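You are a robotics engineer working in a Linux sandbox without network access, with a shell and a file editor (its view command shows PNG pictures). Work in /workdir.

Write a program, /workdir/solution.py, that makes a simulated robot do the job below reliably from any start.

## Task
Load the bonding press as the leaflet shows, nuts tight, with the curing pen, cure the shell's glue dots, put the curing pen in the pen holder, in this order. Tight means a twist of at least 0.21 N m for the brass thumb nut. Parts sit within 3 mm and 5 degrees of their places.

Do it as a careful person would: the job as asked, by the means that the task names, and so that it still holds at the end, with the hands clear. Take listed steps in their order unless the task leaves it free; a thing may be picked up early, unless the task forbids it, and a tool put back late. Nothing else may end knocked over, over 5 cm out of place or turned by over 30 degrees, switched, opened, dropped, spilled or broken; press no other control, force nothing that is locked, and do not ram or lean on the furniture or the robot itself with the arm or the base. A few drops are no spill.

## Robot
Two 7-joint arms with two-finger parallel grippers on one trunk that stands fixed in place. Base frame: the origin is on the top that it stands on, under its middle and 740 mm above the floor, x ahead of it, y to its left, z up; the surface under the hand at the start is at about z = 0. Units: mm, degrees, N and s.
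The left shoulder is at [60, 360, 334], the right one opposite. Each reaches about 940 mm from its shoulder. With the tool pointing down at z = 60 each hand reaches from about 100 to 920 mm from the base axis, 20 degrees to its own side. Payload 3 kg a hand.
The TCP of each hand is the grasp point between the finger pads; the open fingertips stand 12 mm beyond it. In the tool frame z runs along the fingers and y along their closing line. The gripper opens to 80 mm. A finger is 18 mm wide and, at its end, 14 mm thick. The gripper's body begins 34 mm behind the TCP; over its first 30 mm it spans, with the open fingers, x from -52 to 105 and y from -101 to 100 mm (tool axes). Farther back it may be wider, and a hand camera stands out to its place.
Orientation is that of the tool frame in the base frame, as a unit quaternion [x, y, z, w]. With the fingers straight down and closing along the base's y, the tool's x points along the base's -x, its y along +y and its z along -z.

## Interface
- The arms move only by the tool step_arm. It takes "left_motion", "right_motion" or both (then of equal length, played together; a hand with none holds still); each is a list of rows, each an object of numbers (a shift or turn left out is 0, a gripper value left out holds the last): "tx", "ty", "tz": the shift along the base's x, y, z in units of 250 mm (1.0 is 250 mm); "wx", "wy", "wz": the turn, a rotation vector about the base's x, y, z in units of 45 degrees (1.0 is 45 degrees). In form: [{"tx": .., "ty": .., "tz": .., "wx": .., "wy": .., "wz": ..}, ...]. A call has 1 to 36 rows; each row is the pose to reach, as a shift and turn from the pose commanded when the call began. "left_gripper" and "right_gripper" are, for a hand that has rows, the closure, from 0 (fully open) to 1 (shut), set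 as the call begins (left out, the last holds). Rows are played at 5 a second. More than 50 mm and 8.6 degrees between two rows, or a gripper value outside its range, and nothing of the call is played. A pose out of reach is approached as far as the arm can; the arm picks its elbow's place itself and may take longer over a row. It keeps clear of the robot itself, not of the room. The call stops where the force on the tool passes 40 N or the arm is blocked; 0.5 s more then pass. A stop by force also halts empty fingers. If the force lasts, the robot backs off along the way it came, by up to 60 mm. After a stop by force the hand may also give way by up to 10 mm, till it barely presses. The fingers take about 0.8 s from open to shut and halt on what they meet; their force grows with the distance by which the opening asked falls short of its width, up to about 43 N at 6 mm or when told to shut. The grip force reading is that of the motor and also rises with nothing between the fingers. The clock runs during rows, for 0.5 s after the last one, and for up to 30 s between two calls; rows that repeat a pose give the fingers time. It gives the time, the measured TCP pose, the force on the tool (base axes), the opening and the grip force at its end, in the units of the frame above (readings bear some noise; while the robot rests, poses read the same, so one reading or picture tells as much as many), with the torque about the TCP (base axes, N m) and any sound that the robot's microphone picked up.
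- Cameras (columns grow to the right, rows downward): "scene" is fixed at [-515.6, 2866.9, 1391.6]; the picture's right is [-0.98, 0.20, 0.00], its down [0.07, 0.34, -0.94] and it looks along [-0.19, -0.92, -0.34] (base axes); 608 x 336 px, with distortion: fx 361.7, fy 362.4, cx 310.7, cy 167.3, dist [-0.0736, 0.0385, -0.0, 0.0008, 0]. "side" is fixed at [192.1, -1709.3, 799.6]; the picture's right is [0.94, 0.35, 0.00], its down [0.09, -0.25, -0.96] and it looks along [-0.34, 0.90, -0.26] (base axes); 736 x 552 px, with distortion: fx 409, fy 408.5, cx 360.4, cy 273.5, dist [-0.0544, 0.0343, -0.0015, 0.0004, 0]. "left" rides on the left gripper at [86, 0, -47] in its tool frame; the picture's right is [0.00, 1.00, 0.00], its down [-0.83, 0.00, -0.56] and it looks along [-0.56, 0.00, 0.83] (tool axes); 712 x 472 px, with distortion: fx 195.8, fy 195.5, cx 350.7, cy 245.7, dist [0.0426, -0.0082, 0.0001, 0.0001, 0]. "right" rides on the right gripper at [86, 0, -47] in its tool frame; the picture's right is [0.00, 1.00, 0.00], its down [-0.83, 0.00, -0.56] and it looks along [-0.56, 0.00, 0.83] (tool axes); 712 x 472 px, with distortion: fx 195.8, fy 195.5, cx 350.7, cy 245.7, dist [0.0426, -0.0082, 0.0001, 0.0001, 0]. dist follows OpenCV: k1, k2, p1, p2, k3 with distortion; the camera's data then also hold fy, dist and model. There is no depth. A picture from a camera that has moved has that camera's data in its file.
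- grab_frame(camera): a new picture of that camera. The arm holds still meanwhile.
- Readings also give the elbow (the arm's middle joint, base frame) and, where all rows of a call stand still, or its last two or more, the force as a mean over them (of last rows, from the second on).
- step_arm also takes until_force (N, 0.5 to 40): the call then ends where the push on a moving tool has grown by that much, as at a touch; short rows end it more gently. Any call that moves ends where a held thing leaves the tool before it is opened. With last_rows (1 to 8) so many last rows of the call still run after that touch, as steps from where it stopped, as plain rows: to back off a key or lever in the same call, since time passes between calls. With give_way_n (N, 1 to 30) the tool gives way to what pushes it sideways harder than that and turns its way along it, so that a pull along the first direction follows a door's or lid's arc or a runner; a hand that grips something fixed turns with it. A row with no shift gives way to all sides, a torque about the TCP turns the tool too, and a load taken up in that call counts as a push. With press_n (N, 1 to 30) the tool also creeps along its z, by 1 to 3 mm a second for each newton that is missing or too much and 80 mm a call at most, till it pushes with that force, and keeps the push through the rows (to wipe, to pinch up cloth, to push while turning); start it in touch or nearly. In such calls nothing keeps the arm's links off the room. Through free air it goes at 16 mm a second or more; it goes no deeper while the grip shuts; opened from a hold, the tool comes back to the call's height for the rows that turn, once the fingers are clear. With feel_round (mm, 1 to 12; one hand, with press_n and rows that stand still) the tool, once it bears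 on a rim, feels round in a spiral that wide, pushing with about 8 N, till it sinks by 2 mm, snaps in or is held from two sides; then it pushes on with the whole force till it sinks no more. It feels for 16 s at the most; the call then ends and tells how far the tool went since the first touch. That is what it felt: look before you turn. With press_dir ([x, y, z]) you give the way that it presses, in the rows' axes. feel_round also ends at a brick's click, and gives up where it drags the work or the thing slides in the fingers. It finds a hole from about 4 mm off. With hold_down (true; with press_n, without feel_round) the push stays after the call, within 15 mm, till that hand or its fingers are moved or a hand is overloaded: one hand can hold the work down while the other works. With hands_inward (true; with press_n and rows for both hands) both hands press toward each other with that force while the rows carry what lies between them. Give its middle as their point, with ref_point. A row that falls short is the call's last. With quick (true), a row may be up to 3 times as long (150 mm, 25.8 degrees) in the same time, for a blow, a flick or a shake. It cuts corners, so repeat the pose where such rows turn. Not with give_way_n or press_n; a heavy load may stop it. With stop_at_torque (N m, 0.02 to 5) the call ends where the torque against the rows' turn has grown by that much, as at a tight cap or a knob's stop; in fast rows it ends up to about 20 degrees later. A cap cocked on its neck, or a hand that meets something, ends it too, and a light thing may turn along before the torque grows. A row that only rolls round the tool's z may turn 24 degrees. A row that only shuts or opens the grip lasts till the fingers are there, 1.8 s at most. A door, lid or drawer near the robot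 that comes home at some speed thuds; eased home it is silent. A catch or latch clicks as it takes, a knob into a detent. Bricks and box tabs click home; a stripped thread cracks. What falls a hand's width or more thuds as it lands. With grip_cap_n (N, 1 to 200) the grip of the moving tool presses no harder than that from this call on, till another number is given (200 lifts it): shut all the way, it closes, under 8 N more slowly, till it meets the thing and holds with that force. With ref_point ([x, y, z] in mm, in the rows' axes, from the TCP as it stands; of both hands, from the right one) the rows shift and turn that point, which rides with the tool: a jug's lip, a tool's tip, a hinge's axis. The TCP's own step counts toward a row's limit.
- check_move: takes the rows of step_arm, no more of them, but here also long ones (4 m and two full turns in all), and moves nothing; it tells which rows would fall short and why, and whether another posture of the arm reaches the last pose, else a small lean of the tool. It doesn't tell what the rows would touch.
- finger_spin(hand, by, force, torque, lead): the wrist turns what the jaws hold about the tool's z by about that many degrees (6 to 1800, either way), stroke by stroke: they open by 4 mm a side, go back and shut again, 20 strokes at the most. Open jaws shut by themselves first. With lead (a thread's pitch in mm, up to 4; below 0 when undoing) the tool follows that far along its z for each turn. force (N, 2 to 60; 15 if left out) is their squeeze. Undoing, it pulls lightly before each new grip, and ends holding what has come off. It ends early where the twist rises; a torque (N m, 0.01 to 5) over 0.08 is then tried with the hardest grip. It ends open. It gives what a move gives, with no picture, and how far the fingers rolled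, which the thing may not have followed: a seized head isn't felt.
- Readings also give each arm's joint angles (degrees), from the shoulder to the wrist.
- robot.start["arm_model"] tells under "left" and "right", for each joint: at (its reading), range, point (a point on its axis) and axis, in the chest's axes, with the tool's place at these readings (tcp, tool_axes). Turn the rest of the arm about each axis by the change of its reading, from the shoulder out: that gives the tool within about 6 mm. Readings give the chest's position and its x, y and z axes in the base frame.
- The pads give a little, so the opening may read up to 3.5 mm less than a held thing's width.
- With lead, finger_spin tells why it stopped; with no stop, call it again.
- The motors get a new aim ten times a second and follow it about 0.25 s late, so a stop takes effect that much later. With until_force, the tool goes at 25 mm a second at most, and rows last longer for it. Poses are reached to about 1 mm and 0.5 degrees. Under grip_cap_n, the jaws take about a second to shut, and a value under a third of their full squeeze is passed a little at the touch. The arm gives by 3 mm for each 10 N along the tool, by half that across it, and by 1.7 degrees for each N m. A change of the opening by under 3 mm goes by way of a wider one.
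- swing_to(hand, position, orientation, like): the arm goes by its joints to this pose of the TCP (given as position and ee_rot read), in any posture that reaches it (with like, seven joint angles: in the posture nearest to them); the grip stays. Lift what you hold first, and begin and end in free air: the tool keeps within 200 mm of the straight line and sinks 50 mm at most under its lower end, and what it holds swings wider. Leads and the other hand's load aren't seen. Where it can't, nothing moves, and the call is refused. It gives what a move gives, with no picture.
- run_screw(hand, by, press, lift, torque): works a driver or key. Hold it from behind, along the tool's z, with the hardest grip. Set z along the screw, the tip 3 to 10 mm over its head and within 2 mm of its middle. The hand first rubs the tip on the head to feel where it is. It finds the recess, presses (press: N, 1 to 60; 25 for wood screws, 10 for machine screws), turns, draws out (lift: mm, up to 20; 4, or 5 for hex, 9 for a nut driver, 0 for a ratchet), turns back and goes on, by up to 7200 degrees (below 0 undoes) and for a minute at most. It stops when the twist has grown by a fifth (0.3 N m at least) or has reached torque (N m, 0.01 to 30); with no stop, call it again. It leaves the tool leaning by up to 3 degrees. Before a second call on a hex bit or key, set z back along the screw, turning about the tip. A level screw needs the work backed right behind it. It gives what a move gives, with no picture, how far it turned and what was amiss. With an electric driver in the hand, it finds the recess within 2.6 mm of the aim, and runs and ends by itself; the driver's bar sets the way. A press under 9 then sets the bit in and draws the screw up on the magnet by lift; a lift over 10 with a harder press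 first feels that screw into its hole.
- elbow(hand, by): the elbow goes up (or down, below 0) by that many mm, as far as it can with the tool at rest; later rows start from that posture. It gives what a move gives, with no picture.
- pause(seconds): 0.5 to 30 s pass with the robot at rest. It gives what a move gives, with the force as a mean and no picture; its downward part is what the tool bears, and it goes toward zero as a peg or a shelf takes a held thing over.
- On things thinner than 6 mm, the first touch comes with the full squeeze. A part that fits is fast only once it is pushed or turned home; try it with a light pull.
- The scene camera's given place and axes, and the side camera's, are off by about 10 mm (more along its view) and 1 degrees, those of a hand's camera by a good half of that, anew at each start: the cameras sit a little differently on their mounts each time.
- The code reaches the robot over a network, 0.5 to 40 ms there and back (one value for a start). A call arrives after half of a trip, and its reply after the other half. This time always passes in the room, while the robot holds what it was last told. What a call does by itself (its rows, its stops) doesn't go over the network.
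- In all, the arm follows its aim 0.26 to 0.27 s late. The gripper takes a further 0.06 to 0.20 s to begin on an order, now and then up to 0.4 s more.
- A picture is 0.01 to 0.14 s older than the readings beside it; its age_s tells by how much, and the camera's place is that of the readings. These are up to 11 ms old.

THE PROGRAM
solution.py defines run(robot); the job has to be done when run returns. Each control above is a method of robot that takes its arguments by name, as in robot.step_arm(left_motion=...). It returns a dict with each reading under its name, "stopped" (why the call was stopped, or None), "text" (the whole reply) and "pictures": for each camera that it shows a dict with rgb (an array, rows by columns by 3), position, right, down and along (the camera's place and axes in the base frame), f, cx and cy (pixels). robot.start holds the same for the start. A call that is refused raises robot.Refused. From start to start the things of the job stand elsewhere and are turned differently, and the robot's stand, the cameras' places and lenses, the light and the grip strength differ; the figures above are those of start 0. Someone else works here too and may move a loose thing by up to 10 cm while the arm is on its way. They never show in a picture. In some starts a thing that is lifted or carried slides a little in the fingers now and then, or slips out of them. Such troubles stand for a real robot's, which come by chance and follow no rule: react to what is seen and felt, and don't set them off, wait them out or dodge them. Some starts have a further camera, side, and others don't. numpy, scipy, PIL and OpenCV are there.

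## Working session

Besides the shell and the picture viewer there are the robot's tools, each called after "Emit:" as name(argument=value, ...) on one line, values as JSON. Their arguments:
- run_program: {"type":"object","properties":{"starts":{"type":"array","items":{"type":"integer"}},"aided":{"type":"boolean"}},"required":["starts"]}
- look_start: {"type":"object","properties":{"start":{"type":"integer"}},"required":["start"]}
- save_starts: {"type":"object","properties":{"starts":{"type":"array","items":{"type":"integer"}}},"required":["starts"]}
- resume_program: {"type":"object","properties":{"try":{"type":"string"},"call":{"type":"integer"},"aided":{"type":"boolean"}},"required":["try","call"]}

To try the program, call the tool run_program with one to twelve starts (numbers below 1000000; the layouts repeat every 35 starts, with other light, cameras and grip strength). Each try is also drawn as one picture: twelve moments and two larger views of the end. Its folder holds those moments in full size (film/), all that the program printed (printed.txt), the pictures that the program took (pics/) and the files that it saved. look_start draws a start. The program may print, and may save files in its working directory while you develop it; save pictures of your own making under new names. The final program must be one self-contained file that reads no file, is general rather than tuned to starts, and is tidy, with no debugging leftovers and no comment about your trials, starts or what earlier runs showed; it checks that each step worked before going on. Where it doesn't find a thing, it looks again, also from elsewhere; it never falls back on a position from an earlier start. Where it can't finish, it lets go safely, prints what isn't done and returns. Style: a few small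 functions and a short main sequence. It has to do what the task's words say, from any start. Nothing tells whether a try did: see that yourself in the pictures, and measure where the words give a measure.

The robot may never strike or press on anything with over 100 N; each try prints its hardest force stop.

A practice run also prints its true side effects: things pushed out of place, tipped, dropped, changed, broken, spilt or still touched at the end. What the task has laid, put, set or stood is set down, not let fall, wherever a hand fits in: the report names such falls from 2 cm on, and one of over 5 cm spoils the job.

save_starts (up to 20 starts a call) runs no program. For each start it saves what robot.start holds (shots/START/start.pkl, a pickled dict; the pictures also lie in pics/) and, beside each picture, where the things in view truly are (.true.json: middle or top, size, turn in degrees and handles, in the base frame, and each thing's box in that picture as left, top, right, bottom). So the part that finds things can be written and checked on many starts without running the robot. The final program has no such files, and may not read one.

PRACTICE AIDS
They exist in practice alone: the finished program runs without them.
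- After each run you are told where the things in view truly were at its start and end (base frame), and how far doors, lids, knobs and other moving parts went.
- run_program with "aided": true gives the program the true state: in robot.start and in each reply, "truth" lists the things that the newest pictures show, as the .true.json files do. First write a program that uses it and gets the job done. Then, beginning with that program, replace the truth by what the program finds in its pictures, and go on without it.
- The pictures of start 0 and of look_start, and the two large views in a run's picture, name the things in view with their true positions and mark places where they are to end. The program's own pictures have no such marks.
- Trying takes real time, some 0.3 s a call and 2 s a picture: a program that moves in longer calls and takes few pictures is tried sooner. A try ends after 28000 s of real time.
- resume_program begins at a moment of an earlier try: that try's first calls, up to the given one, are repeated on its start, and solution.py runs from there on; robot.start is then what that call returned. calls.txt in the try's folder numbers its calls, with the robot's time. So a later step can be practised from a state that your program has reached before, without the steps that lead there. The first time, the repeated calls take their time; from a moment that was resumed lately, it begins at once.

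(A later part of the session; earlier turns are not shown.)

```bash
cd /workdir && cat src/p3_things.py src/p4_plan.py
```

```text
# ---------------------------------------------------------------- the things on the bench

@dataclass(eq=False)
class Kind:
    """A sort of thing, in its own frame: origin under its middle, x along its length."""
    name: str
    marks: list  # the edges by which it is found
    edges: list  # the edges by which it is measured
    solids: list  # (x, y, length, width, height) blocks; width 0 makes a cylinder
    period: float = 180  # the turn after which it looks the same; 0 where it is round
    sure: float = .3  # the least contrast of the real thing
    entry: float = 5  # how far above its seat it is still free
    drop: float = 30  # from how far above its seat it is lowered
    play: float = 2  # stopping higher than this, it has not gone in

    @property
    def moves(self):
        return SLIDE if self.period else SHIFT


@dataclass(eq=False)
class Thing:
    kind: Kind
    p: np.ndarray
    rot: Rot
    score: float = 0.
    mark: float = 0.
    placed: bool = False
    checked: bool = False

    @property
    def yaw(self):
        return bearing(self.rot.apply([1, 0, 0]))

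    @property
    def tilt(self):
        return np.degrees(np.arccos(np.clip(self.rot.apply(UP)[2], -1, 1)))

    def point(self, local):
        return self.p + self.rot.apply(local)

    def within(self, frame):
        return Thing(self.kind, frame.rot.inv().apply(self.p - frame.p), frame.rot.inv() * self.rot)

    def out_of(self, frame):
        return Thing(self.kind, frame.p + frame.rot.apply(self.p), frame.rot * self.rot)

    def taken_as(self, kind):
        """A fallen thing described from its foot, where it is to be stood up as another kind."""
        if kind is self.kind:
            return self
        _, _, length, width, _ = self.kind.solids[0]
        return Thing(kind, self.point([-length / 2, 0, width / 2]), self.rot * Rot.from_euler('y', 90, degrees=True))


def block_corners(x, y, length, width, height):
    outline = corners(length / 2, width / 2) if width else [length / 2 * heading(a)[:2] for a in range(0, 360, 30)]
    return np.array([(x + u, y + v, z) for u, v in outline for z in (0, height)])


def slanted(edge, x, up):
    """An edge printed on a sheet that leans back by 27 degrees."""
    lean = Rot.from_euler('x', 63, degrees=True)
    return edge._replace(points=lean.apply(edge.points + [x, up, 0]), normals=lean.apply(edge.normals))


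def wedge(width, height):
    return [(0, 40 + z / 2, width, 90, z + 12) for z in np.arange(0, height, 12)]


DOTS = corners(45, 19)
PLATE_TOP = 17.7
SHELL_FLOOR, SHELL_RIM, GLASS_TOP = DECK + 3, DECK + 13, DECK + 17
RIM_CLEAR = SHELL_RIM + 13  # the lowest TCP height at which the fingertips clear the shell
STUD_START = 106.  # the foot of a nut that rests on a stud's tip
NUT_SEAT = GLASS_TOP + PLATE_TOP
PITCH = 1.25
TWIST = .3  # N m
SPIN_GRIP = 25  # N
MARK = .22

PIN = Kind('locating pin', [], [circles(MIDDLE, r, 30, 'shine') for r in (4.4, 5.1)], [(0, 0, 14, 0, 31)], 0, .25, 15, 40, 4)
SHELL = Kind('shell', [circles(DOTS, 4.5, 12, 'amber')], [circles(DOTS, 4.5, 13, 'amber')], [(0, 0, 104, 58, 13)], 180, .47, 24, 45, 4)
DISPLAY = Kind('display', [rectangle(56, 20, 12, 'green')], [rectangle(56, 20, 9, 'green'), rectangle(56, 20, 9, 'light')],
               [(0, 0, 64, 26, 9)], 180, .3, 15, 35, 9)
GLASS = Kind('glass', [rectangle(104, 58, 12, 'teal')], [rectangle(104, 58, 4, 'teal', FAR), rectangle(104, 58, 0, 'teal', NEAR)],
             [(0, 0, 104, 58, 4)], 180, .25, 11, 35)
PLATE = Kind('pressure plate', [circles(DOTS, 10, 18, 'brass'), rectangle(188, 60, 12, 'dark')],
             [circles(DOTS, 9.5, PLATE_TOP, 'brass'), circles(DOTS, 7, PLATE_TOP, 'brass', sign=-1)],
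             [(0, 0, 188, 60, 18), (0, 0, 32, 0, 45)], 180, .33, 33, 50)
NUT = Kind('thumb nut', [circles(MIDDLE, 14, 12, 'brass')],
           [circles(MIDDLE, 14, 14, 'brass', FAR), circles(MIDDLE, 4.2, 14, 'brass', NEAR, -1)], [(0, 0, 28, 0, 14)], 0, .4, 8, 35, 3)
PEN = Kind('curing pen', [circles(MIDDLE, 10, 110, 'purple')],
           [circles(MIDDLE, 8.5, 119.5, 'purple', FAR)] + [circles(MIDDLE, 9, z, 'purple', SIDE) for z in (60, 70, 105, 115)],
           [(0, 0, 18, 0, 122)], 0, .3, 55, 70, 5)
LYING_PIN = Kind('fallen pin', flanks([(-6, 5.5), (13, 5.5)], 7, 'shine'),
                 flanks([(-15.5, 0), (-15.5, 3.6), (-5.5, 3.6), (-5.5, 6.3), (9, 6.3), (15.3, 4.3), (15.3, 0)], 7, 'shine')
                 + [band(-5.5, 7, 'shine', signed=False)], [(0, 0, 31, 14, 14)], 360, .33)
LYING_PEN = Kind('fallen pen', [rectangle(92, 18, 9, 'purple', middle=(15, 0)), rectangle(6, 18, 15, 'light', middle=(-29, 0))],
                 flanks([(-31, 0), (-31, 9), (57, 9), (61, 5), (61, 0)], 9, 'purple') + [band(-27.5, 9, 'light')],
                 [(0, 0, 122, 18, 18)], 360, .4)
FALLEN = {PIN: LYING_PIN, PEN: LYING_PEN}
# The edges that show best in the fingers and on the press, where they are not the usual ones.
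IN_HAND = {PIN: [circles(MIDDLE, 4.8, 30.6, 'shine', sign=0)], PEN: [circles(MIDDLE, 7, 122, 'dark', FAR)]}
IN_PLACE = {PIN: [circles(MIDDLE, 4.7, 30.2, 'shine', NEAR)]}
LEAFLET = Kind('leaflet', [rectangle(116, 40, 40, 'dark', middle=(100, 22)), rectangle(80, 40, 44, 'dark', middle=(-100, 24))],
               [line([(205, 0), (-205, 0)], 0, 'light', spacing=7), slanted(rectangle(114, 64, 0, 'dark'), 101, 46)],
               wedge(440, 265), 360, .25)
CARD = Kind('card', [rectangle(140, 12, 0, 'dark')], [rectangle(140, 12, 3, 'dark')], wedge(210, 125), 360)
PRESS = Kind('press', [], [], [(0, 0, 200, 120, 8), (0, 0, 188, 106, DECK), (56, 0, 9, 22, 85), (-56, 0, 9, 22, 85)]
             + [(x, y, 10, 0, 111) for x, y in STUDS])
HOLDER = Kind('pen holder', [], [], [(0, 0, 80, 80, 10), (0, 0, 38, 0, 55)])
ARM_BASE = Kind('arm base', [], [], [(0, 0, 140, 0, 430), (0, 0, 168, 0, 2), (-60, 0, 186, 196, 25), (-70, 0, 170, 140, 140)])
TRUNK = Kind('trunk', [], [], [(0, 0, 104, 0, 330), (0, 0, 124, 0, 2), (-96, 0, 110, 0, 900)])
WALL = Kind('wall', [], [], [(470, 0, 100, 1900, 45), (560, 0, 140, 1900, 900)])  # from the press
SEATS = {PIN: [(*hole, DECK - 10) for hole in HOLES], SHELL: [(0, 0, DECK)], DISPLAY: [(0, 0, SHELL_FLOOR)],
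         GLASS: [(0, 0, SHELL_RIM)], PLATE: [(0, 0, GLASS_TOP)], NUT: [(*stud, STUD_START) for stud in STUDS]}


def measure(kind, p, yaw, views):
    """Fits a thing that stands level; the glass may also lie on its rest, at any slope."""
    views = sorted((view for view in views if view.sees(p + UP * kind.edges[0].points[0, 2])), key=lambda view: view.remoteness(p))[:4]
    if kind is GLASS:
        p, rot, _ = best_fit(kind.edges, [p + UP * z for z in (0, 7, 14)], [turn(yaw)], views, SLIDE)
        return Thing(kind, *fit(kind.edges, p, rot, views, FREE))
    if kind is LYING_PIN:
        places = [p + shift * heading(yaw) for shift in (-5, 0, 5)]
        return Thing(kind, *best_fit(kind.edges, places, [turn(yaw), turn(yaw + 180)], views, SLIDE, 1.))
    return Thing(kind, *fit(kind.edges, p, turn(yaw), views, kind.moves, max(2, kind.solids[0][2] / 70)))


def measure_at(seat, views):
    """Fits a part at its place or close to it; the display may have come to rest aslant."""
    kind, edges = seat.kind, IN_PLACE.get(seat.kind, seat.kind.edges)
    p, rot, score = fit(edges, seat.p, seat.rot, views, kind.moves, 1. if len(views) < 2 else 3.)
    return Thing(kind, *fit(edges, p, rot, views, FREE, .5)) if kind is DISPLAY else Thing(kind, p, rot, score)


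def sits_in(thing, seat):
    return (thing.score > (.6 if thing.kind is PIN else thing.kind.sure / 2) and np.linalg.norm(thing.p - seat.p) < 2.5
            and np.degrees((thing.rot * seat.rot.inv()).magnitude()) < 4)


class Bench:
    """Where everything is, and how much room that leaves."""

    def __init__(self, press, hands):
        self.press, self.pen_home = press, None
        self.fixed = [press, Thing(TRUNK, np.zeros(3), turn(0)), Thing(WALL, press.p, turn(0))]
        self.fixed += [Thing(ARM_BASE, at_height(hand.base, 0), turn(0)) for hand in hands]
        self.things = []
        self.grid = Chart(press.p + [70, 0, 0], (560, 1000), 2)
        self.top = Chart(press.p + [46, 0, 0], (372, 670), 2)
        self.low = np.zeros((len(self.grid.x), len(self.grid.y)), np.float32)

    def placed(self, kind):
        return [thing for thing in self.things if thing.kind is kind and thing.placed]

    def loose(self, kind):
        return [thing for thing in self.things if thing.kind in (kind, FALLEN.get(kind)) and (kind is PEN or not thing.placed)]

    def seats(self, kind):
        """The empty places that are meant for a kind."""
        seats = [self.pen_home] if kind is PEN else [Thing(kind, self.press.point(p), self.press.rot) for p in SEATS[kind]]
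        return [replace(seat, placed=True) for seat in seats if all(gap(seat.p, thing.p) > 10 for thing in self.placed(kind))]

    def levels(self):
        """Charts of the surfaces on the press that something may have fallen on."""
        return [Chart(at_height(self.press.p, z), (110, 110), 2) for z in (DECK, SHELL_RIM, GLASS_TOP, NUT_SEAT)]

    def cells(self, points):
        return tuple(((points[..., k] - axis[0]) / self.grid.cell + .5).clip(0, len(axis) - 1).astype(int)
                     for k, axis in enumerate((self.grid.x, self.grid.y)))

    def on_top(self, p):
        return self.top.x[0] + 60 < p[0] < self.top.x[-1] - 60 and self.top.y[0] + 60 < p[1] < self.top.y[-1] - 60

    def fill(self, heights, points, z):
        cv2.fillConvexPoly(heights, cv2.convexHull(np.int32(np.stack(self.cells(points)[::-1], -1))), float(z))

    def heights(self, without=()):
        """The height of what stands on each cell of the grid."""
        blocks = [thing.point(block_corners(*solid)) for thing in self.fixed + self.things if thing not in without
                  for solid in thing.kind.solids]
        heights = np.zeros_like(self.low)
        for block in sorted(blocks, key=lambda block: block[:, 2].max()):
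            self.fill(heights, block, block[:, 2].max())
        return np.maximum(heights, self.low)

    def unknown_part(self, view, heights, level):
        """The view without what is known to stand above a level."""
        height, width = view.open.shape
        rays = view.rays(np.stack(np.meshgrid(np.arange(1.5, width, 4), np.arange(1.5, height, 4)), -1))
        rays /= -np.minimum(rays[..., 2:], -.05)
        levels = [*np.arange(level + 1.5, 130, 6), *np.arange(130, view.eye[2] - 30, 25)]
        known = np.any([heights[self.cells(view.eye + rays * (view.eye[2] - z))] > z for z in levels], 0)
        return view.without(cv2.dilate(cv2.resize(np.uint8(known), (width, height)), np.ones((5, 5))) > 0)

    def search(self, kind, views, chart, yaws=None, count=1):
        """The things of a kind that the views show on a chart, outside what is known to be there."""
        heights = self.heights()
        floor = heights[self.cells(chart.points(0))] - chart.level
        free = (floor > -1) & (floor < (17 if kind is GLASS else 1))
        if chart.level:
            free = cv2.erode(np.uint8(free), np.ones((7, 7))) > 0
        if not free.any() or not views:
            return []
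        if kind in (PIN, LYING_PIN):  # they have no colour, so that parts of other things could pass for them
            views = [self.unknown_part(view, heights, chart.level) for view in views]
        if kind is PIN:
            foot = cv2.dilate(chart.spots(views, 0., -1, 15), np.ones((3, 3)))
            scores = np.sqrt(chart.spots(views, 31., 1, 7.5).clip(0, 1) * foot.clip(0, .8))
            yaws = 0 * scores
        else:
            scores, yaws = chart.match(views, kind.marks, np.arange(0, kind.period or 1, 6) if yaws is None else yaws)
        peaks = chart.peaks(np.where(free, scores, -9), yaws, count + 2)
        things = [replace(measure(kind, p, yaw, views), mark=score) for score, p, yaw in peaks if score > MARK]
        found = []
        for thing in sorted(things, key=lambda thing: -thing.mark * max(thing.score, 0)):
            if all(gap(thing.p, other.p) > 13 for other in found):
                found.append(thing)
        self.log = found
        return [thing for thing in found if thing.score > kind.sure][:count]

    def note_racks(self, views, chart):
        """Marks the blue rack and the glass's rest as obstacles."""
        points = chart.points(0)
        blue = (chart.draw(views, 6., 'blue') > .4) & (points[..., 0] < self.top.x[-1] - 30)
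        blue = cv2.morphologyEx(np.uint8(blue), cv2.MORPH_CLOSE, np.ones((11, 11)))
        count, labels = cv2.connectedComponents(cv2.dilate(blue, np.ones((3, 3))))
        for label in range(1, count):
            self.fill(self.low, points[labels == label], 14)

    def take_stock(self, views):
        """Finds the furniture first, so that what is printed on it isn't taken for a part. Tells whether all is there."""
        back = Chart(self.press.p + [290, 0, 0], (130, 670), 2)
        for kind in LEAFLET, CARD:
            self.fixed += self.search(kind, views, back, yaws=np.arange(-117, -62, 3))
        for pen in self.search(PEN, views, self.top):
            self.pen_home = measure(PEN, pen.p + 6 * UP, 0, views)
            self.things.append(replace(self.pen_home, placed=True))
            self.fixed.append(Thing(HOLDER, at_height(self.pen_home.p, 0), turn(0)))
        self.note_racks(views, self.top)
        for kind in PLATE, SHELL, DISPLAY, NUT, GLASS, PIN:
            self.things += self.search(kind, views, self.top, count=len(SEATS[kind]))
        found = Counter(thing.kind for thing in self.fixed + self.things)
        return all(found[kind] == len(SEATS[kind]) for kind in SEATS) and all(found[kind] for kind in (LEAFLET, CARD, PEN))
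# ---------------------------------------------------------------- finding room for the hand

def block_points(low, high, spacing=6.):
    """Points all over the surface of a block."""
    points = np.array(list(product(*(np.linspace(a, b, int((b - a) / spacing) + 2) for a, b in zip(low, high)))))
    return points[(np.isclose(points, low) | np.isclose(points, high)).any(1)]


@lru_cache
def hand_points(opening):
    """The hand's surface in the tool frame, and how much of a margin each point keeps from what is below it."""
    half = opening / 2
    fingers = [((-9.5, half, -8), (9.5, half + 13.5, 12)), ((-13, half + 6, -24), (13, half + 20, -8)),
               ((-13, half + 12, -35), (13, half + 27, -24))]
    blocks = [block_points(*block, 4.) * [1, side, 1] for block in fingers for side in (1, -1)]
    blocks += [block_points(*block) for block in (((-22, -101, -60), (22, 101, -35)), ((-31, -102, -115), (31, 102, -60)),
                                                  ((-53, -19, -90), (-28, 19, -44)), ((70, -19, -80), (110, 19, -36)),
                                                  ((30, -8, -95), (70, 8, -60)))]
    points = np.concatenate(blocks + [block_points((-50, -50, -300), (50, 92, -110), 14.)])
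    return points, np.clip(-points[:, 2] / 35, 0, 1)


@lru_cache
def thing_points(kind):
    return np.concatenate([block_points((x - length / 2, y - (width or length) / 2, 0), (x + length / 2, y + (width or length) / 2, height))
                           for x, y, length, width, height in kind.solids])


class Room:
    """Tells by how many mm a hand, and what it carries, clears everything; -1 where it doesn't."""
    MARGINS = 0, 2, 4, 8, 12

    def __init__(self, bench, without=()):
        self.cells, heights = bench.cells, bench.heights(without)
        self.maps = [cv2.dilate(heights, cv2.getStructuringElement(cv2.MORPH_ELLIPSE, (m + 1, m + 1))) for m in self.MARGINS]

    def __call__(self, pose, opening, held=None):
        points, weights = hand_points(round(opening))
        if held:
            load = held.point(thing_points(held.kind))
            points, weights = np.concatenate([points, load]), np.concatenate([weights, np.ones(len(load))])
        points = pose.p + points @ pose.rot.as_matrix().T
        cells, z = self.cells(points), points[:, 2]
        for margin, heights in zip(self.MARGINS[::-1], self.maps[::-1]):
            close = z - weights * margin <= heights[cells]
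            if not close.any():
                return margin
            cells, z, weights = (cells[0][close], cells[1][close]), z[close], weights[close]
        return -1

    def along(self, start, end, opening, held=None):
        count = int(gap(start.p, end.p) / 12) + 2
        return min(self(end._replace(p=p), opening, held) for p in np.linspace(start.p, end.p, count))


def route(hand, start, end, room, opening, held=None, lowest=100):
    """The lowest clear way from one pose to another: up, round the arm's base, and down."""
    def lifted(pose, z):
        azimuth, radius, _, roll, lean = hand.polar(pose)
        while radius < 400 and (radius < 200 + z / 5 or hand.slack(hand.unpolar(azimuth, radius, z, roll, lean)) < 0 < hand.slack(pose)):
            radius += 10
        return hand.unpolar(azimuth, radius, z, roll, lean) if z > pose.p[2] else pose

    for z in np.arange(max(start.p[2], end.p[2], lowest), 460, 15):
        first, last = lifted(start, z), lifted(end, z)
        path = [first] + hand.arc(first, last)
        if (all(room(pose.shifted(-8 * UP), opening, held) >= 8 for pose in path)
                and all(gap(a.p, b.p) < 1 or room.along(a, b, opening, held) >= 0 for a, b in ((start, first), (last, end)))):
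            return path + [end]
    return None


# ---------------------------------------------------------------- choosing a grip

class Hold(namedtuple('Hold', 'height width wide narrow turns leans ahead', defaults=[0])):
    """A way to hold a thing: the TCP's height over its foot, the width between the pads, the openings to come and
    to leave with, the hand's turns against it (None for any), the leans by merit, and how far ahead the TCP is."""

    def pose(self, thing, yaw, lean):
        return Pose(thing.point([0, 0, self.height]) + self.ahead * heading(yaw), wrap(yaw), lean)


ANY_LEAN = 10, 0, 20, -10, 30, 40, 50, 55
HOLDS = {
    PIN: [Hold(24, 14, 30, 24, None, ANY_LEAN), Hold(24, 14, 21, 21, None, ANY_LEAN), Hold(24, 14, 21, 21, None, (30, 40, 50, 55), 6)],
    SHELL: [Hold(16, 58, 76, 65, (0, 180), (10, 0, 20, 30, -10)), Hold(16, 58, 66, 65, (0, 180), (10, 0, 20, 30, 40, -10))],
    DISPLAY: [Hold(16, 26, 44, 34, (0, 180), (0,)), Hold(16, 26, 33, 34, (0, 180), (0,))],
    GLASS: [Hold(12.8, 58, 76, 65, (0, 180), (0,)), Hold(12.8, 58, 66, 65, (0, 180), (0,))],
    PLATE: [Hold(38, 32, 52, 44, None, (0, 10, 20, 30))],
    NUT: [Hold(16, 28, 46, 38, None, (0,)), Hold(16, 28, 36, 38, None, (0,))],
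    PEN: [Hold(111, 18, 40, 30, None, (0, 10, 20, 30, 40))],
    LYING_PIN: [Hold(16.2, 14, 30, 24, (0,), (45, 40, 50, 35), 10), Hold(15.5, 14, 30, 24, (180,), (-20, -15, -10), -10)],
    LYING_PEN: [Hold(16.5, 18, 36, 30, (0,), (45, 40, 35, 30), 45), Hold(15.5, 18, 36, 30, (180,), (-20, -15, -10), -45)],
}
# Ways that only do for setting a thing down in a better place.
SPARE_HOLDS = {
    DISPLAY: [Hold(16, 26, 36, 34, (0, 180), (10, 20, 30, 40, -10, -20)), Hold(16, 64, 76, 74, (90, -90), (0, 10, 20, 30, 40, -10, -20))],
    PLATE: [Hold(38, 32, 44, 44, None, (40, 50, 60, -10))],
    NUT: [Hold(16, 28, 38, 38, None, (10, 20, 30, 40, 45, -10, -20))],
    LYING_PIN: [Hold(13.5, 14, 24, 22, (0, 180), (0,)), Hold(16.2, 14, 22, 22, (0, 180), (10, 20, 30, 40, 50, -10, -20)),
                Hold(13.5, 31, 42, 40, (90, -90), (0,)), Hold(16.2, 31, 42, 40, (90, -90), (15, 30, 45, -15))],
    LYING_PEN: [Hold(16.2, 18, 30, 28, (0, 180), (0, 10, 20, 30, 40, -10, -20), ahead) for ahead in (0, 35, -35)],
}
Grip = namedtuple('Grip', 'hand hold thing take put goal')


def strain(hand, pose, room):
    """A price for working close to things, or near the ends of the arm's range."""
    return {0: 60, 2: 25, 4: 8, 8: 2}.get(room, 0) + abs(hand.polar(pose)[3]) / 25 + max(0, 25 - hand.slack(pose)) / 2.5


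def has_reach(hand, pose):
    return min(hand.slack(pose.shifted(UP * rise)) for rise in (0, 40, 80)) > 0


def takes(hands, thing, holds, room):
    """The ways to take hold of a thing, each with its price."""
    for hand, (rank, hold) in product(hands, enumerate(holds)):
        for (order, lean), swing in product(enumerate(hold.leans), hold.turns or range(0, 360, 15)):
            pose = hold.pose(thing, thing.yaw + swing, lean)
            if has_reach(hand, pose) and (margin := room(pose, hold.wide)) >= 0:
                yield strain(hand, pose, margin) + 4 * order + 6 * rank + 5 * hand.parked, hand, hold, pose


def pose_for(held, goal, yaw):
    """The hand's pose, at about that yaw, in which a held thing stands as the goal."""
    held = held.taken_as(goal.kind)
    up = held.rot.apply(UP)
    pose = Pose(goal.p, yaw, np.degrees(np.arctan2(up[0], -up[2])))
    if goal.kind.period:
        pose = pose._replace(yaw=yaw + wrap(goal.yaw - held.out_of(pose).yaw, goal.kind.period))
    return pose.shifted(-pose.rot.apply(held.p))


def puts(hand, held, goal, opening, room):
    """The ways to set a held thing down as the goal, each with its price."""
    for yaw in np.arange(0, 360, goal.kind.period or 30):
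        pose = pose_for(held, goal, yaw)
        if has_reach(hand, pose) and (margin := room(pose.shifted(goal.kind.play * UP), opening)) >= 0:
            yield strain(hand, pose, margin), pose


def grips(hands, thing, goals, holds, room):
    """The ways to take a thing and set it down as one of the goals, each with its price, the best first."""
    known, options = {}, []
    for (price, hand, hold, take), (number, goal) in product(takes(hands, thing, holds, room), enumerate(goals)):
        key = hand, hold, goal, take.lean, hold.turns and round(take.yaw)
        if key not in known:
            known[key] = list(puts(hand, thing.within(take), goal, hold.narrow, room))
        options += [(price + more + number, Grip(hand, hold, thing, take, put, goal)) for more, put in known[key]]
    return sorted(options, key=lambda option: option[0])


def slides(bench, hands, thing):
    """The straight ways on which a thing can be slid to where it is easily gripped, the best first."""
    room, outline, options = Room(bench, [thing]), thing.point(thing_points(thing.kind)), []
    downhill = at_height(thing.rot.apply(UP), 0)
    for way in map(heading, range(0, 360, 20)):
        start = least = room.maps[1][bench.cells(outline)].sum()
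        for length in range(10, 220, 10):
            touching = room.maps[1][bench.cells(outline + length * way)].sum()
            if touching > least + start / 10 or not bench.on_top(thing.p + length * way):
                break
            least = min(least, touching)
            moved = Thing(thing.kind, at_height(thing.p + length * way, 0), turn(thing.yaw))
            if (length > 25 and touching == 0 and all(gap(moved.p, hand.base) > 280 for hand in hands)
                    and any(price < 22 for price, *_ in takes(hands, moved, HOLDS[thing.kind][:1], room))):
                options.append((length - 250 * way @ downhill, (length + 10) * way))
                break
    return [shift for _, shift in sorted(options, key=lambda option: option[0])]


def touches(hands, thing, shift, room):
    """The poses in which the fingertips can bear on a thing all the way, as (hand, opening, pose), the best first."""
    top = thing.kind.solids[0][4]
    local = thing.rot.inv().apply(shift / np.linalg.norm(shift))
    spots = {PLATE: [(x, 0) for x in (35, -35, 75, -75)], SHELL: [(x, 0) for x in (0, 45, -45)],
             DISPLAY: [(x, 0) for x in (0, 22, -22)], GLASS: [(local[0] * 15, local[1] * 10)]}.get(thing.kind, MIDDLE)
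    opening, options = 30 * (thing.kind is GLASS), []
    for hand, (rank, spot), lean, swing in product(hands, enumerate(spots), (0, 15, 30, -15, 45, 55)[:1 if opening else 6],
                                                   (90, -90) if opening else range(0, 360, 20)):
        pose = Pose(thing.point([*spot, 3 if thing.kind is SHELL and not rank else top]), thing.yaw + swing, lean)
        pose = pose.shifted(pose.rot.apply([9 * np.sign(lean), 0, -12]))
        ends = pose.shifted(2 * UP), pose.shifted(2 * UP + shift)
        if all(has_reach(hand, end) for end in ends) and (margin := room.along(*ends, opening)) >= 0:
            options.append((strain(hand, pose, margin) + abs(lean) / 3 + 3 * bool(rank) + 5 * hand.parked, (hand, opening, pose)))
    return [touch for _, touch in sorted(options, key=lambda option: option[0])]


def free_spots(bench, thing, count=4):
    """Clear places on the bench where a thing can be set down."""
    clear = cv2.distanceTransform(np.uint8(bench.heights([thing]) == 0), cv2.DIST_L2, 3) * bench.grid.cell
    chart = Chart((400, bench.press.p[1] / 2, 0), (120, 380), 10)
    points = chart.points(0)
    need = max(solid[2] for solid in thing.kind.solids) / 2 + 10
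    clear = clear[bench.cells(points)]
    scores = np.where(clear > min(need, 60), np.minimum(clear, need + 55) - abs(points[..., 1]) / 15, -99)
    spots = [Thing(thing.kind, p, turn(yaw)) for score, p, _ in chart.peaks(scores + 90, scores, count, 70) if score > 0
             for yaw in np.arange(0, thing.kind.period or 1, 45)]
    blocked = Room(bench, [thing]).maps[3] > 0
    return [spot for spot in spots if not blocked[bench.cells(spot.point(thing_points(thing.kind)))].any()]
```

```bash
cd /workdir && cat src/p5_work.py
```

```text
# ---------------------------------------------------------------- handling things

# How a hand stands to look at a place, by merit: its lean, and the slope at which the camera looks ahead.
STANCES = (25, -.2), (45, -.2), (10, .25), (0, .6), (0, 1.)
STRAIGHT_DOWN = (10, 0), (25, 0), (45, 0), (0, 0)


def lies_flat(thing):
    return thing.tilt < 4


class Worker:
    """Both hands, and what they know of the bench."""

    def __init__(self, robot):
        self.robot = robot
        self.hands = [Hand(robot, 'left'), Hand(robot, 'right')]
        self.bench = None
        self.failed = []  # the poses at which the fingers did not get hold of a thing
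        self.bumps = 0  # how often a hand has met something on its way
        self.amber = {}  # the glue dots that are still to be cured, each with a view of it

    # Getting about

    def allows(self, hand, poses):
        """Asks the robot whether the arm can follow the poses without meeting itself."""
        self.clear_way(hand)
        poses = poses if len(poses) <= 36 else [poses[int(k)] for k in np.linspace(0, len(poses) - 1, 36)]
        try:
            return 'every row is in reach' in self.robot.check_move(**{hand.name + '_motion': hand.rows(poses)})['text']
        except self.robot.Refused:
            return False

    def clear_way(self, hand):
        for other in self.hands:
            if other is not hand and not other.parked:
                self.park(other)

    def park(self, hand):
        rest = hand.unpolar(60 * hand.side, 420, 380, 45 * hand.side, 0)
        hand.follow(self.way(hand, rest) or [hand.pose.at_height(380)])
        if hand.error(rest) > 15 and hand.p[2] > HIGH:
            hand.swing_to(rest)
        if hand.error(rest) > 15:
            raise Trouble(f'the {hand.name} hand could not get out of the way')
        hand.parked = True

    def way(self, hand, pose, opening=None):
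        if self.bench is None:
            return hand.arc(hand.pose, pose)
        return route(hand, hand.pose, pose, Room(self.bench), max(opening or 0, hand.width), hand.held,
                     HIGH if self.bumps else 100)

    def fly(self, hand, pose, opening=None):
        self.clear_way(hand)
        path = self.way(hand, pose, opening)
        hand.parked = False
        if path and not hand.follow(path, rest=1, opening=opening):
            if hand.held:
                self.check_width(hand)
            self.bumps += 1
            if self.bumps > 4:
                raise GiveUp('something keeps being in the way')
        if hand.error(pose) > 15:
            raise Trouble(f'the {hand.name} hand could not get to {pose.p.round()}')

    # Looking

    def look_from(self, hand, pose):
        with suppress(Trouble):  # a picture from short of that pose does as well
            self.fly(hand, pose, 80)
        return hand.look()

    def view_of(self, hand, p, height, swing=0, stances=STANCES):
        """A picture of a place from that far above it, the hand swung round by about so much; None if out of reach."""
        room = Room(self.bench)
        for (lean, slope), extra in product(stances, (0, 25, -25, 55, -55)):
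            pose = Pose(p, bearing(p - hand.base) + swing + extra, lean)
            pose = pose.shifted(height * (UP - slope * heading(pose.yaw)) - pose.rot.apply(CAMERA))
            if hand.slack(pose) > 0 and room(pose, 80) >= 8:
                path = route(hand, hand.pose, pose, room, 80)
                if path and self.allows(hand, path):
                    return self.look_from(hand, pose)
        return None

    def views_of(self, p, height, swings, stances=STANCES):
        """Pictures of a place from several sides, by the hand that is at work if it can."""
        views = []
        for hand in sorted(self.hands, key=lambda hand: gap(p, hand.base) + 300 * hand.parked):
            views += [view for swing in swings[len(views):] if (view := self.view_of(hand, p, height, swing, stances))]
        return views

    def survey(self, stations):
        """Pictures of the whole bench from above."""
        views = []
        for hand in self.hands:
            for azimuth, radius, lean in stations:
                views.append(self.look_from(hand, hand.unpolar(azimuth * hand.side, radius, HIGH, 45 * hand.side, lean)))
            if hand.white is None:
                hand.white = bench_colour([view for view in views if view.hand is hand])
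        return views

    def get_bearings(self):
        """Finds the press, calibrates both cameras on it, and finds everything else."""
        for hand in self.hands:
            hand.follow([hand.pose.at_height(max(hand.p[2], HIGH))])
        views = self.survey(STATIONS)
        p, yaw = find_press(views)
        self.bench = Bench(Thing(PRESS, p, turn(yaw)), self.hands)
        self.bench.low += 130  # nothing else is known yet, so keep above the height of the pen
        close = []
        for hand in self.hands[::-1]:
            close += [view for height, swing, first in ((300, 0, 0), (230, -70, 2), (160, 0, 2), (230, 70, 2))
                      if (view := self.view_of(hand, p + UP * DECK, height, swing, STANCES[first:] + STANCES[:first]))]
        p, yaw = calibrate(close + [view for view in views if view.sees(p + UP * DECK) and gap(view.eye, p) < 300], p, yaw)
        self.bench = Bench(Thing(PRESS, p, turn(yaw)), self.hands)
        if not self.bench.take_stock(views):
            views += self.survey(OTHER_STATIONS)
            self.bench = Bench(self.bench.press, self.hands)
            self.bench.take_stock(views)
        if not self.bench.pen_home:
            raise Trouble('the curing pen is not in sight')

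    def find(self, kind, views, charts):
        """Adds to what is known the thing of a kind, fallen or upright, that the views show best."""
        shapes = filter(None, (kind, FALLEN.get(kind)))
        if found := [thing for shape, chart in product(shapes, charts) for thing in self.bench.search(shape, views, chart)]:
            thing = max(found, key=lambda thing: thing.score + .2 * (thing.kind is not kind))
            if thing.kind in (GLASS, LYING_PIN):
                p = at_height(thing.p, 0) if thing.p[2] < DECK / 2 else thing.p
                thing = measure(thing.kind, p, thing.yaw, self.views_of(p, 150, (40, -40)) + views)
            on_stud = kind is NUT and any(gap(thing.p, self.bench.press.point([*stud, 0])) < 6 for stud in STUDS)
            self.bench.things.append(replace(thing, checked=True, placed=on_stud))

    def find_near(self, kind, p, reach=170):
        """Looks for a thing round where it was, on the bench and on the press."""
        views = self.views_of(at_height(p, 0), 270, (0, 60, -60))
        upright = {shape: standing for standing, shape in FALLEN.items()}.get(kind, kind)
        chart = Chart(at_height(p, 0), (reach, reach), 2)
        if kind is GLASS and views:
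            self.bench.note_racks(views, chart)
        self.find(upright, views, [chart] + self.bench.levels())

    def find_again(self, thing, shift=0):
        self.bench.things.remove(thing)
        self.find_near(thing.kind, thing.p + shift)

    def loose(self, kind):
        """The things of a kind that lie about; looks over the whole bench again if none is known."""
        for stations in OTHER_STATIONS, STATIONS:
            if not self.bench.loose(kind):
                self.find(kind, self.survey(stations), [self.bench.top] + self.bench.levels())
        if not self.bench.loose(kind):
            raise GiveUp(f'no {kind.name} is to be found')
        return self.bench.loose(kind)

    def recheck(self, thing, view):
        """Measures a thing afresh. If it is gone from its place, looks for it and reports the trouble."""
        kind = thing.kind
        p, rot, score = fit(kind.edges, thing.p, thing.rot, [view], kind.moves, 1.)
        if score > kind.sure and gap(p, thing.p) < 3.5:
            thing.p, thing.rot = p, rot
        elif not (thing.checked and score > kind.sure / 3):
            self.find_again(thing)
            raise Trouble(f'the {kind.name} is not where it was')
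        thing.checked = False

    # Taking and setting down

    def hover(self, room, pose, opening):
        """A pose short of a grip, from which the camera sees the thing."""
        near = pose.shifted(30 * UP)
        back = near.shifted(-70 * pose.rot.apply(UP))
        return back if room.along(back, near, opening) >= min(4, room(pose, opening)) else near.shifted(70 * UP)

    def has_failed(self, pose):
        return sum(gap(pose.p, other.p) < 4 and abs(wrap(pose.yaw - other.yaw, 180)) < 25 for other in self.failed) > 1

    def choose(self, thing, goals, holds):
        """The best grip that the robot says it can make, or None."""
        room, refusals = Room(self.bench, [thing]), Counter()
        for _, grip in grips(self.hands, thing, goals, holds, room):
            hand, hold, _, take, put, goal = grip
            taking, putting = (hand, round(take.yaw), take.lean), (hand, round(put.yaw), round(put.lean), goal)
            if refusals[taking] or refusals[putting] > 1 or refusals[hand] > 60 or self.has_failed(take):
                continue
            near, lifted, over = take.shifted(30 * UP), take.shifted(thing.kind.drop * UP), put.shifted(goal.kind.drop * UP)
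            there = route(hand, hand.pose, self.hover(room, take, hold.wide), room, hold.wide)
            onward = route(hand, lifted, over, room, hold.width, thing.within(take))
            if not there or not self.allows(hand, there + [near, take]):
                refusals.update([taking, hand])
            elif not onward or not self.allows(hand, there + [near, take, lifted] + onward + [put]):
                refusals.update([putting, hand])
            else:
                return grip
        return None

    def aim(self, hand, goal):
        """The best pose in which the hand can bring what it holds to the goal, or None."""
        for end, planned in (hand.grip.goal, hand.grip.put), (hand.grip.thing, hand.grip.take):
            if goal.kind is end.kind and np.linalg.norm(goal.p - end.p) < 3:
                return pose_for(hand.held, goal, planned.yaw)
        options = puts(hand, hand.held, goal, hand.grip.hold.narrow, Room(self.bench))
        for _, pose in sorted(options, key=lambda option: option[0] + abs(wrap(option[1].yaw - hand.pose.yaw)) / 10):
            path = self.way(hand, pose.shifted(goal.kind.drop * UP))
            if path and self.allows(hand, path + [pose]):
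                return pose
        return None

    def bring_over(self, hand, goal):
        if not (pose := self.aim(hand, goal)):
            raise Trouble(f'the {hand.name} hand cannot bring the {goal.kind.name} there')
        self.fly(hand, pose.shifted(goal.kind.drop * UP))

    def close_on(self, hand, pose, hold):
        """Lowers the open fingers round a thing and shuts them; False, with the hand clear again, if they miss it."""
        hand.follow([pose.shifted(30 * UP), pose.shifted(22 * UP)], speed=25)
        hand.settle(pose.shifted(22 * UP))
        if hand.follow([pose.shifted(1.5 * UP)], speed=5, until_force=6) and hand.settle(pose):
            hand.set_opening(0)
            if -3.5 < hand.width - hold.width < 1.5:
                return True
        self.let_go(hand, hold.wide)
        self.failed.append(pose)
        return False

    def take(self, grip):
        """Looks once more, grips the thing and lifts it."""
        hand, hold, thing, planned = grip[:4]
        self.fly(hand, self.hover(Room(self.bench, [thing]), planned, hold.wide), hold.wide)
        yaw = thing.yaw
        self.recheck(thing, hand.look())
        pose = hold.pose(thing, planned.yaw + wrap(thing.yaw - yaw, 180) * bool(hold.turns), planned.lean)
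        if not self.close_on(hand, pose, hold):
            self.find_again(thing)
            raise Trouble(f'the fingers did not get hold of the {thing.kind.name}')
        if hold.turns:  # the jaws have turned it into line with them
            thing.rot = turn(thing.yaw - wrap(thing.yaw - hand.pose.yaw, 90))
        hand.held, hand.grip = thing.within(hand), grip
        hand.held.p[1] = 0
        self.bench.things.remove(thing)
        hand.follow([pose.shifted(thing.kind.drop * UP)], speed=8)
        self.check_width(hand)

    def let_go(self, hand, opening):
        hand.set_opening(opening)
        hand.held = None
        hand.follow([hand.pose.shifted(12 * UP)], speed=6)
        hand.follow([hand.pose.shifted(45 * UP)], speed=25)

    def has_lost(self, hand):
        return hand.width < hand.grip.hold.width - 4.5 or 'left the' in (hand.stopped or '')

    def check_width(self, hand):
        if self.has_lost(hand):
            raise Trouble(f'the {hand.held.kind.name} slipped out of the fingers')

    def check_hold(self, hand):
        """Measures how far a held thing has slid down in the fingers."""
        self.check_width(hand)
        load, kind = hand.held.out_of(hand), hand.held.kind
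        if kind not in FALLEN.values():
            places = [load.p - slip * UP for slip in (0, 4, 8)]
            p, _, score = best_fit(IN_HAND.get(kind, kind.edges), places, [load.rot], [hand.look()], RISE, 1.)
            if score > kind.sure / 2 and abs(p[2] - load.p[2]) > 1.3:
                hand.held = replace(load, p=p).within(hand)

    def is_down(self, hand, goal):
        def low_enough():
            return hand.held.out_of(hand).taken_as(goal.kind).p[2] < goal.p[2] + goal.kind.play

        self.check_width(hand)
        if not low_enough():
            self.check_hold(hand)
        return low_enough()

    def lower(self, hand, goal):
        """Lowers a held thing till it bears; where it lands on a rim, feels for the way in."""
        self.check_hold(hand)
        pose = pose_for(hand.held, goal, hand.pose.yaw)
        start = pose.shifted((goal.kind.entry if goal.placed else 8) * UP)
        hand.follow([start], speed=12)
        hand.settle(start, .35)
        end = pose.at_height(max(pose.p[2] - 6, RIM_CLEAR if goal.kind is DISPLAY and goal.placed else 0))
        hand.follow([end], speed=2.5, until_force=4)
        if self.is_down(hand, goal):
            return True
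        if goal.placed:
            hand.step([{}] * 5, press_n=10, feel_round=4, press_dir=[0, 0, -1])
        return self.is_down(hand, goal)

    def carry(self, hand, goal):
        """Takes a held thing to its goal and lowers it there."""
        self.bring_over(hand, goal)
        height = hand.p[2]
        for _ in range(3):
            if self.lower(hand, goal):
                return
            hand.follow([hand.pose.at_height(height)], speed=10)
        raise Trouble(f'the {goal.kind.name} would not go into its place')

    def set_down(self, hand, goal):
        self.carry(hand, goal)
        self.let_go(hand, hand.grip.hold.narrow)
        self.bench.things.append(goal)

    def put_back(self, hand):
        """Sets a held thing down where it came from; the pen goes into its holder."""
        self.set_down(hand, self.bench.seats(PEN)[0] if hand.held.kind is PEN else hand.grip.thing)

    def slide(self, thing, shift):
        """Bears on a thing with the fingertips and slides it; False where no hand can."""
        room = Room(self.bench, [thing, *(self.bench.placed(thing.kind) if thing.placed else [])])
        for hand, opening, pose in touches(self.hands, thing, shift, room)[:40]:
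            near, hover = pose.shifted(25 * UP), self.hover(room, pose, opening)
            there = route(hand, hand.pose, hover, room, opening)
            if there and self.allows(hand, there + [near, pose, pose.shifted(shift / 2), pose.shifted(shift)]):
                self.fly(hand, hover, opening)
                if not thing.placed:
                    self.recheck(thing, hand.look())
                hand.follow([near], speed=25)
                hand.settle(near, 1.)
                hand.follow([pose.shifted(-12 * UP)], speed=3, until_force=2)
                steps = int(np.linalg.norm(shift) / 4) + 1
                for count in np.diff([*range(0, steps, 33), steps]):
                    path = [hand.pose.shifted(shift * max(k, 0) / steps) for k in range(-2, count + 1)]
                    hand.step(hand.rows(path), press_n=11, press_dir=[0, 0, -1])
                hand.follow([hand.pose.shifted(40 * UP)], speed=12)
                return True
        return False

    def stopovers(self, thing, goals):
        """Places from which a thing is easily taken on to one of the goals, the best first."""
        room, spots = Room(self.bench, [thing]), free_spots(self.bench, thing)
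        prices = {spot: price for spot in spots for price, _ in grips(self.hands, spot, goals, HOLDS[spot.kind][:1], room)[:1]}
        return sorted(prices, key=prices.get)[:8]

    def bring_out(self, thing, goals):
        """Moves a thing that can't be taken straight to its place to where it can."""
        holds = HOLDS[thing.kind] + SPARE_HOLDS.get(thing.kind, [])
        if grip := lies_flat(thing) and self.choose(thing, self.stopovers(thing, goals), holds):
            self.take(grip)
            return self.set_down(grip.hand, grip.goal)
        if thing.kind not in FALLEN and thing.p[2] < DECK / 2:
            for shift in slides(self.bench, self.hands, thing)[:6]:
                if self.slide(thing, shift):
                    return self.find_again(thing, shift * .7)
        raise GiveUp(f'no hand can get at the {thing.kind.name}')

    def pick_for(self, goals):
        """Takes up a thing of the goals' kind, in a grip that will do for one of them."""
        kind = goals[0].kind
        for _ in range(4):
            thing = min(self.loose(kind), key=lambda thing: (thing.kind is kind, gap(thing.p, self.bench.press.p)))
            if grip := lies_flat(thing) and self.choose(thing, goals, HOLDS[thing.kind]):
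                self.take(grip)
                return grip
            self.bring_out(thing, goals)
        raise GiveUp(f'the {kind.name} stays out of reach')

    def recover(self):
        """Puts back what a hand still holds, or looks for what it has lost."""
        for hand in self.hands:
            if hand.held and self.has_lost(hand):
                kind, p, hand.held = hand.held.kind, hand.p, None
                hand.follow([hand.pose.shifted(40 * UP)], speed=15)
                self.find_near(kind, p)
            elif hand.held:
                self.put_back(hand)

    def finish(self):
        """Lets go of anything that is still held, and takes the hands out of the way."""
        for hand in self.hands:
            with suppress(Trouble, GiveUp):
                if hand.held and not self.has_lost(hand):
                    self.put_back(hand)
            with suppress(Trouble):
                if hand.held:
                    hand.follow([hand.pose.at_height(0)], speed=5, until_force=3)
                    self.let_go(hand, hand.grip.hold.narrow)
                if not hand.parked:
                    self.park(hand)
```

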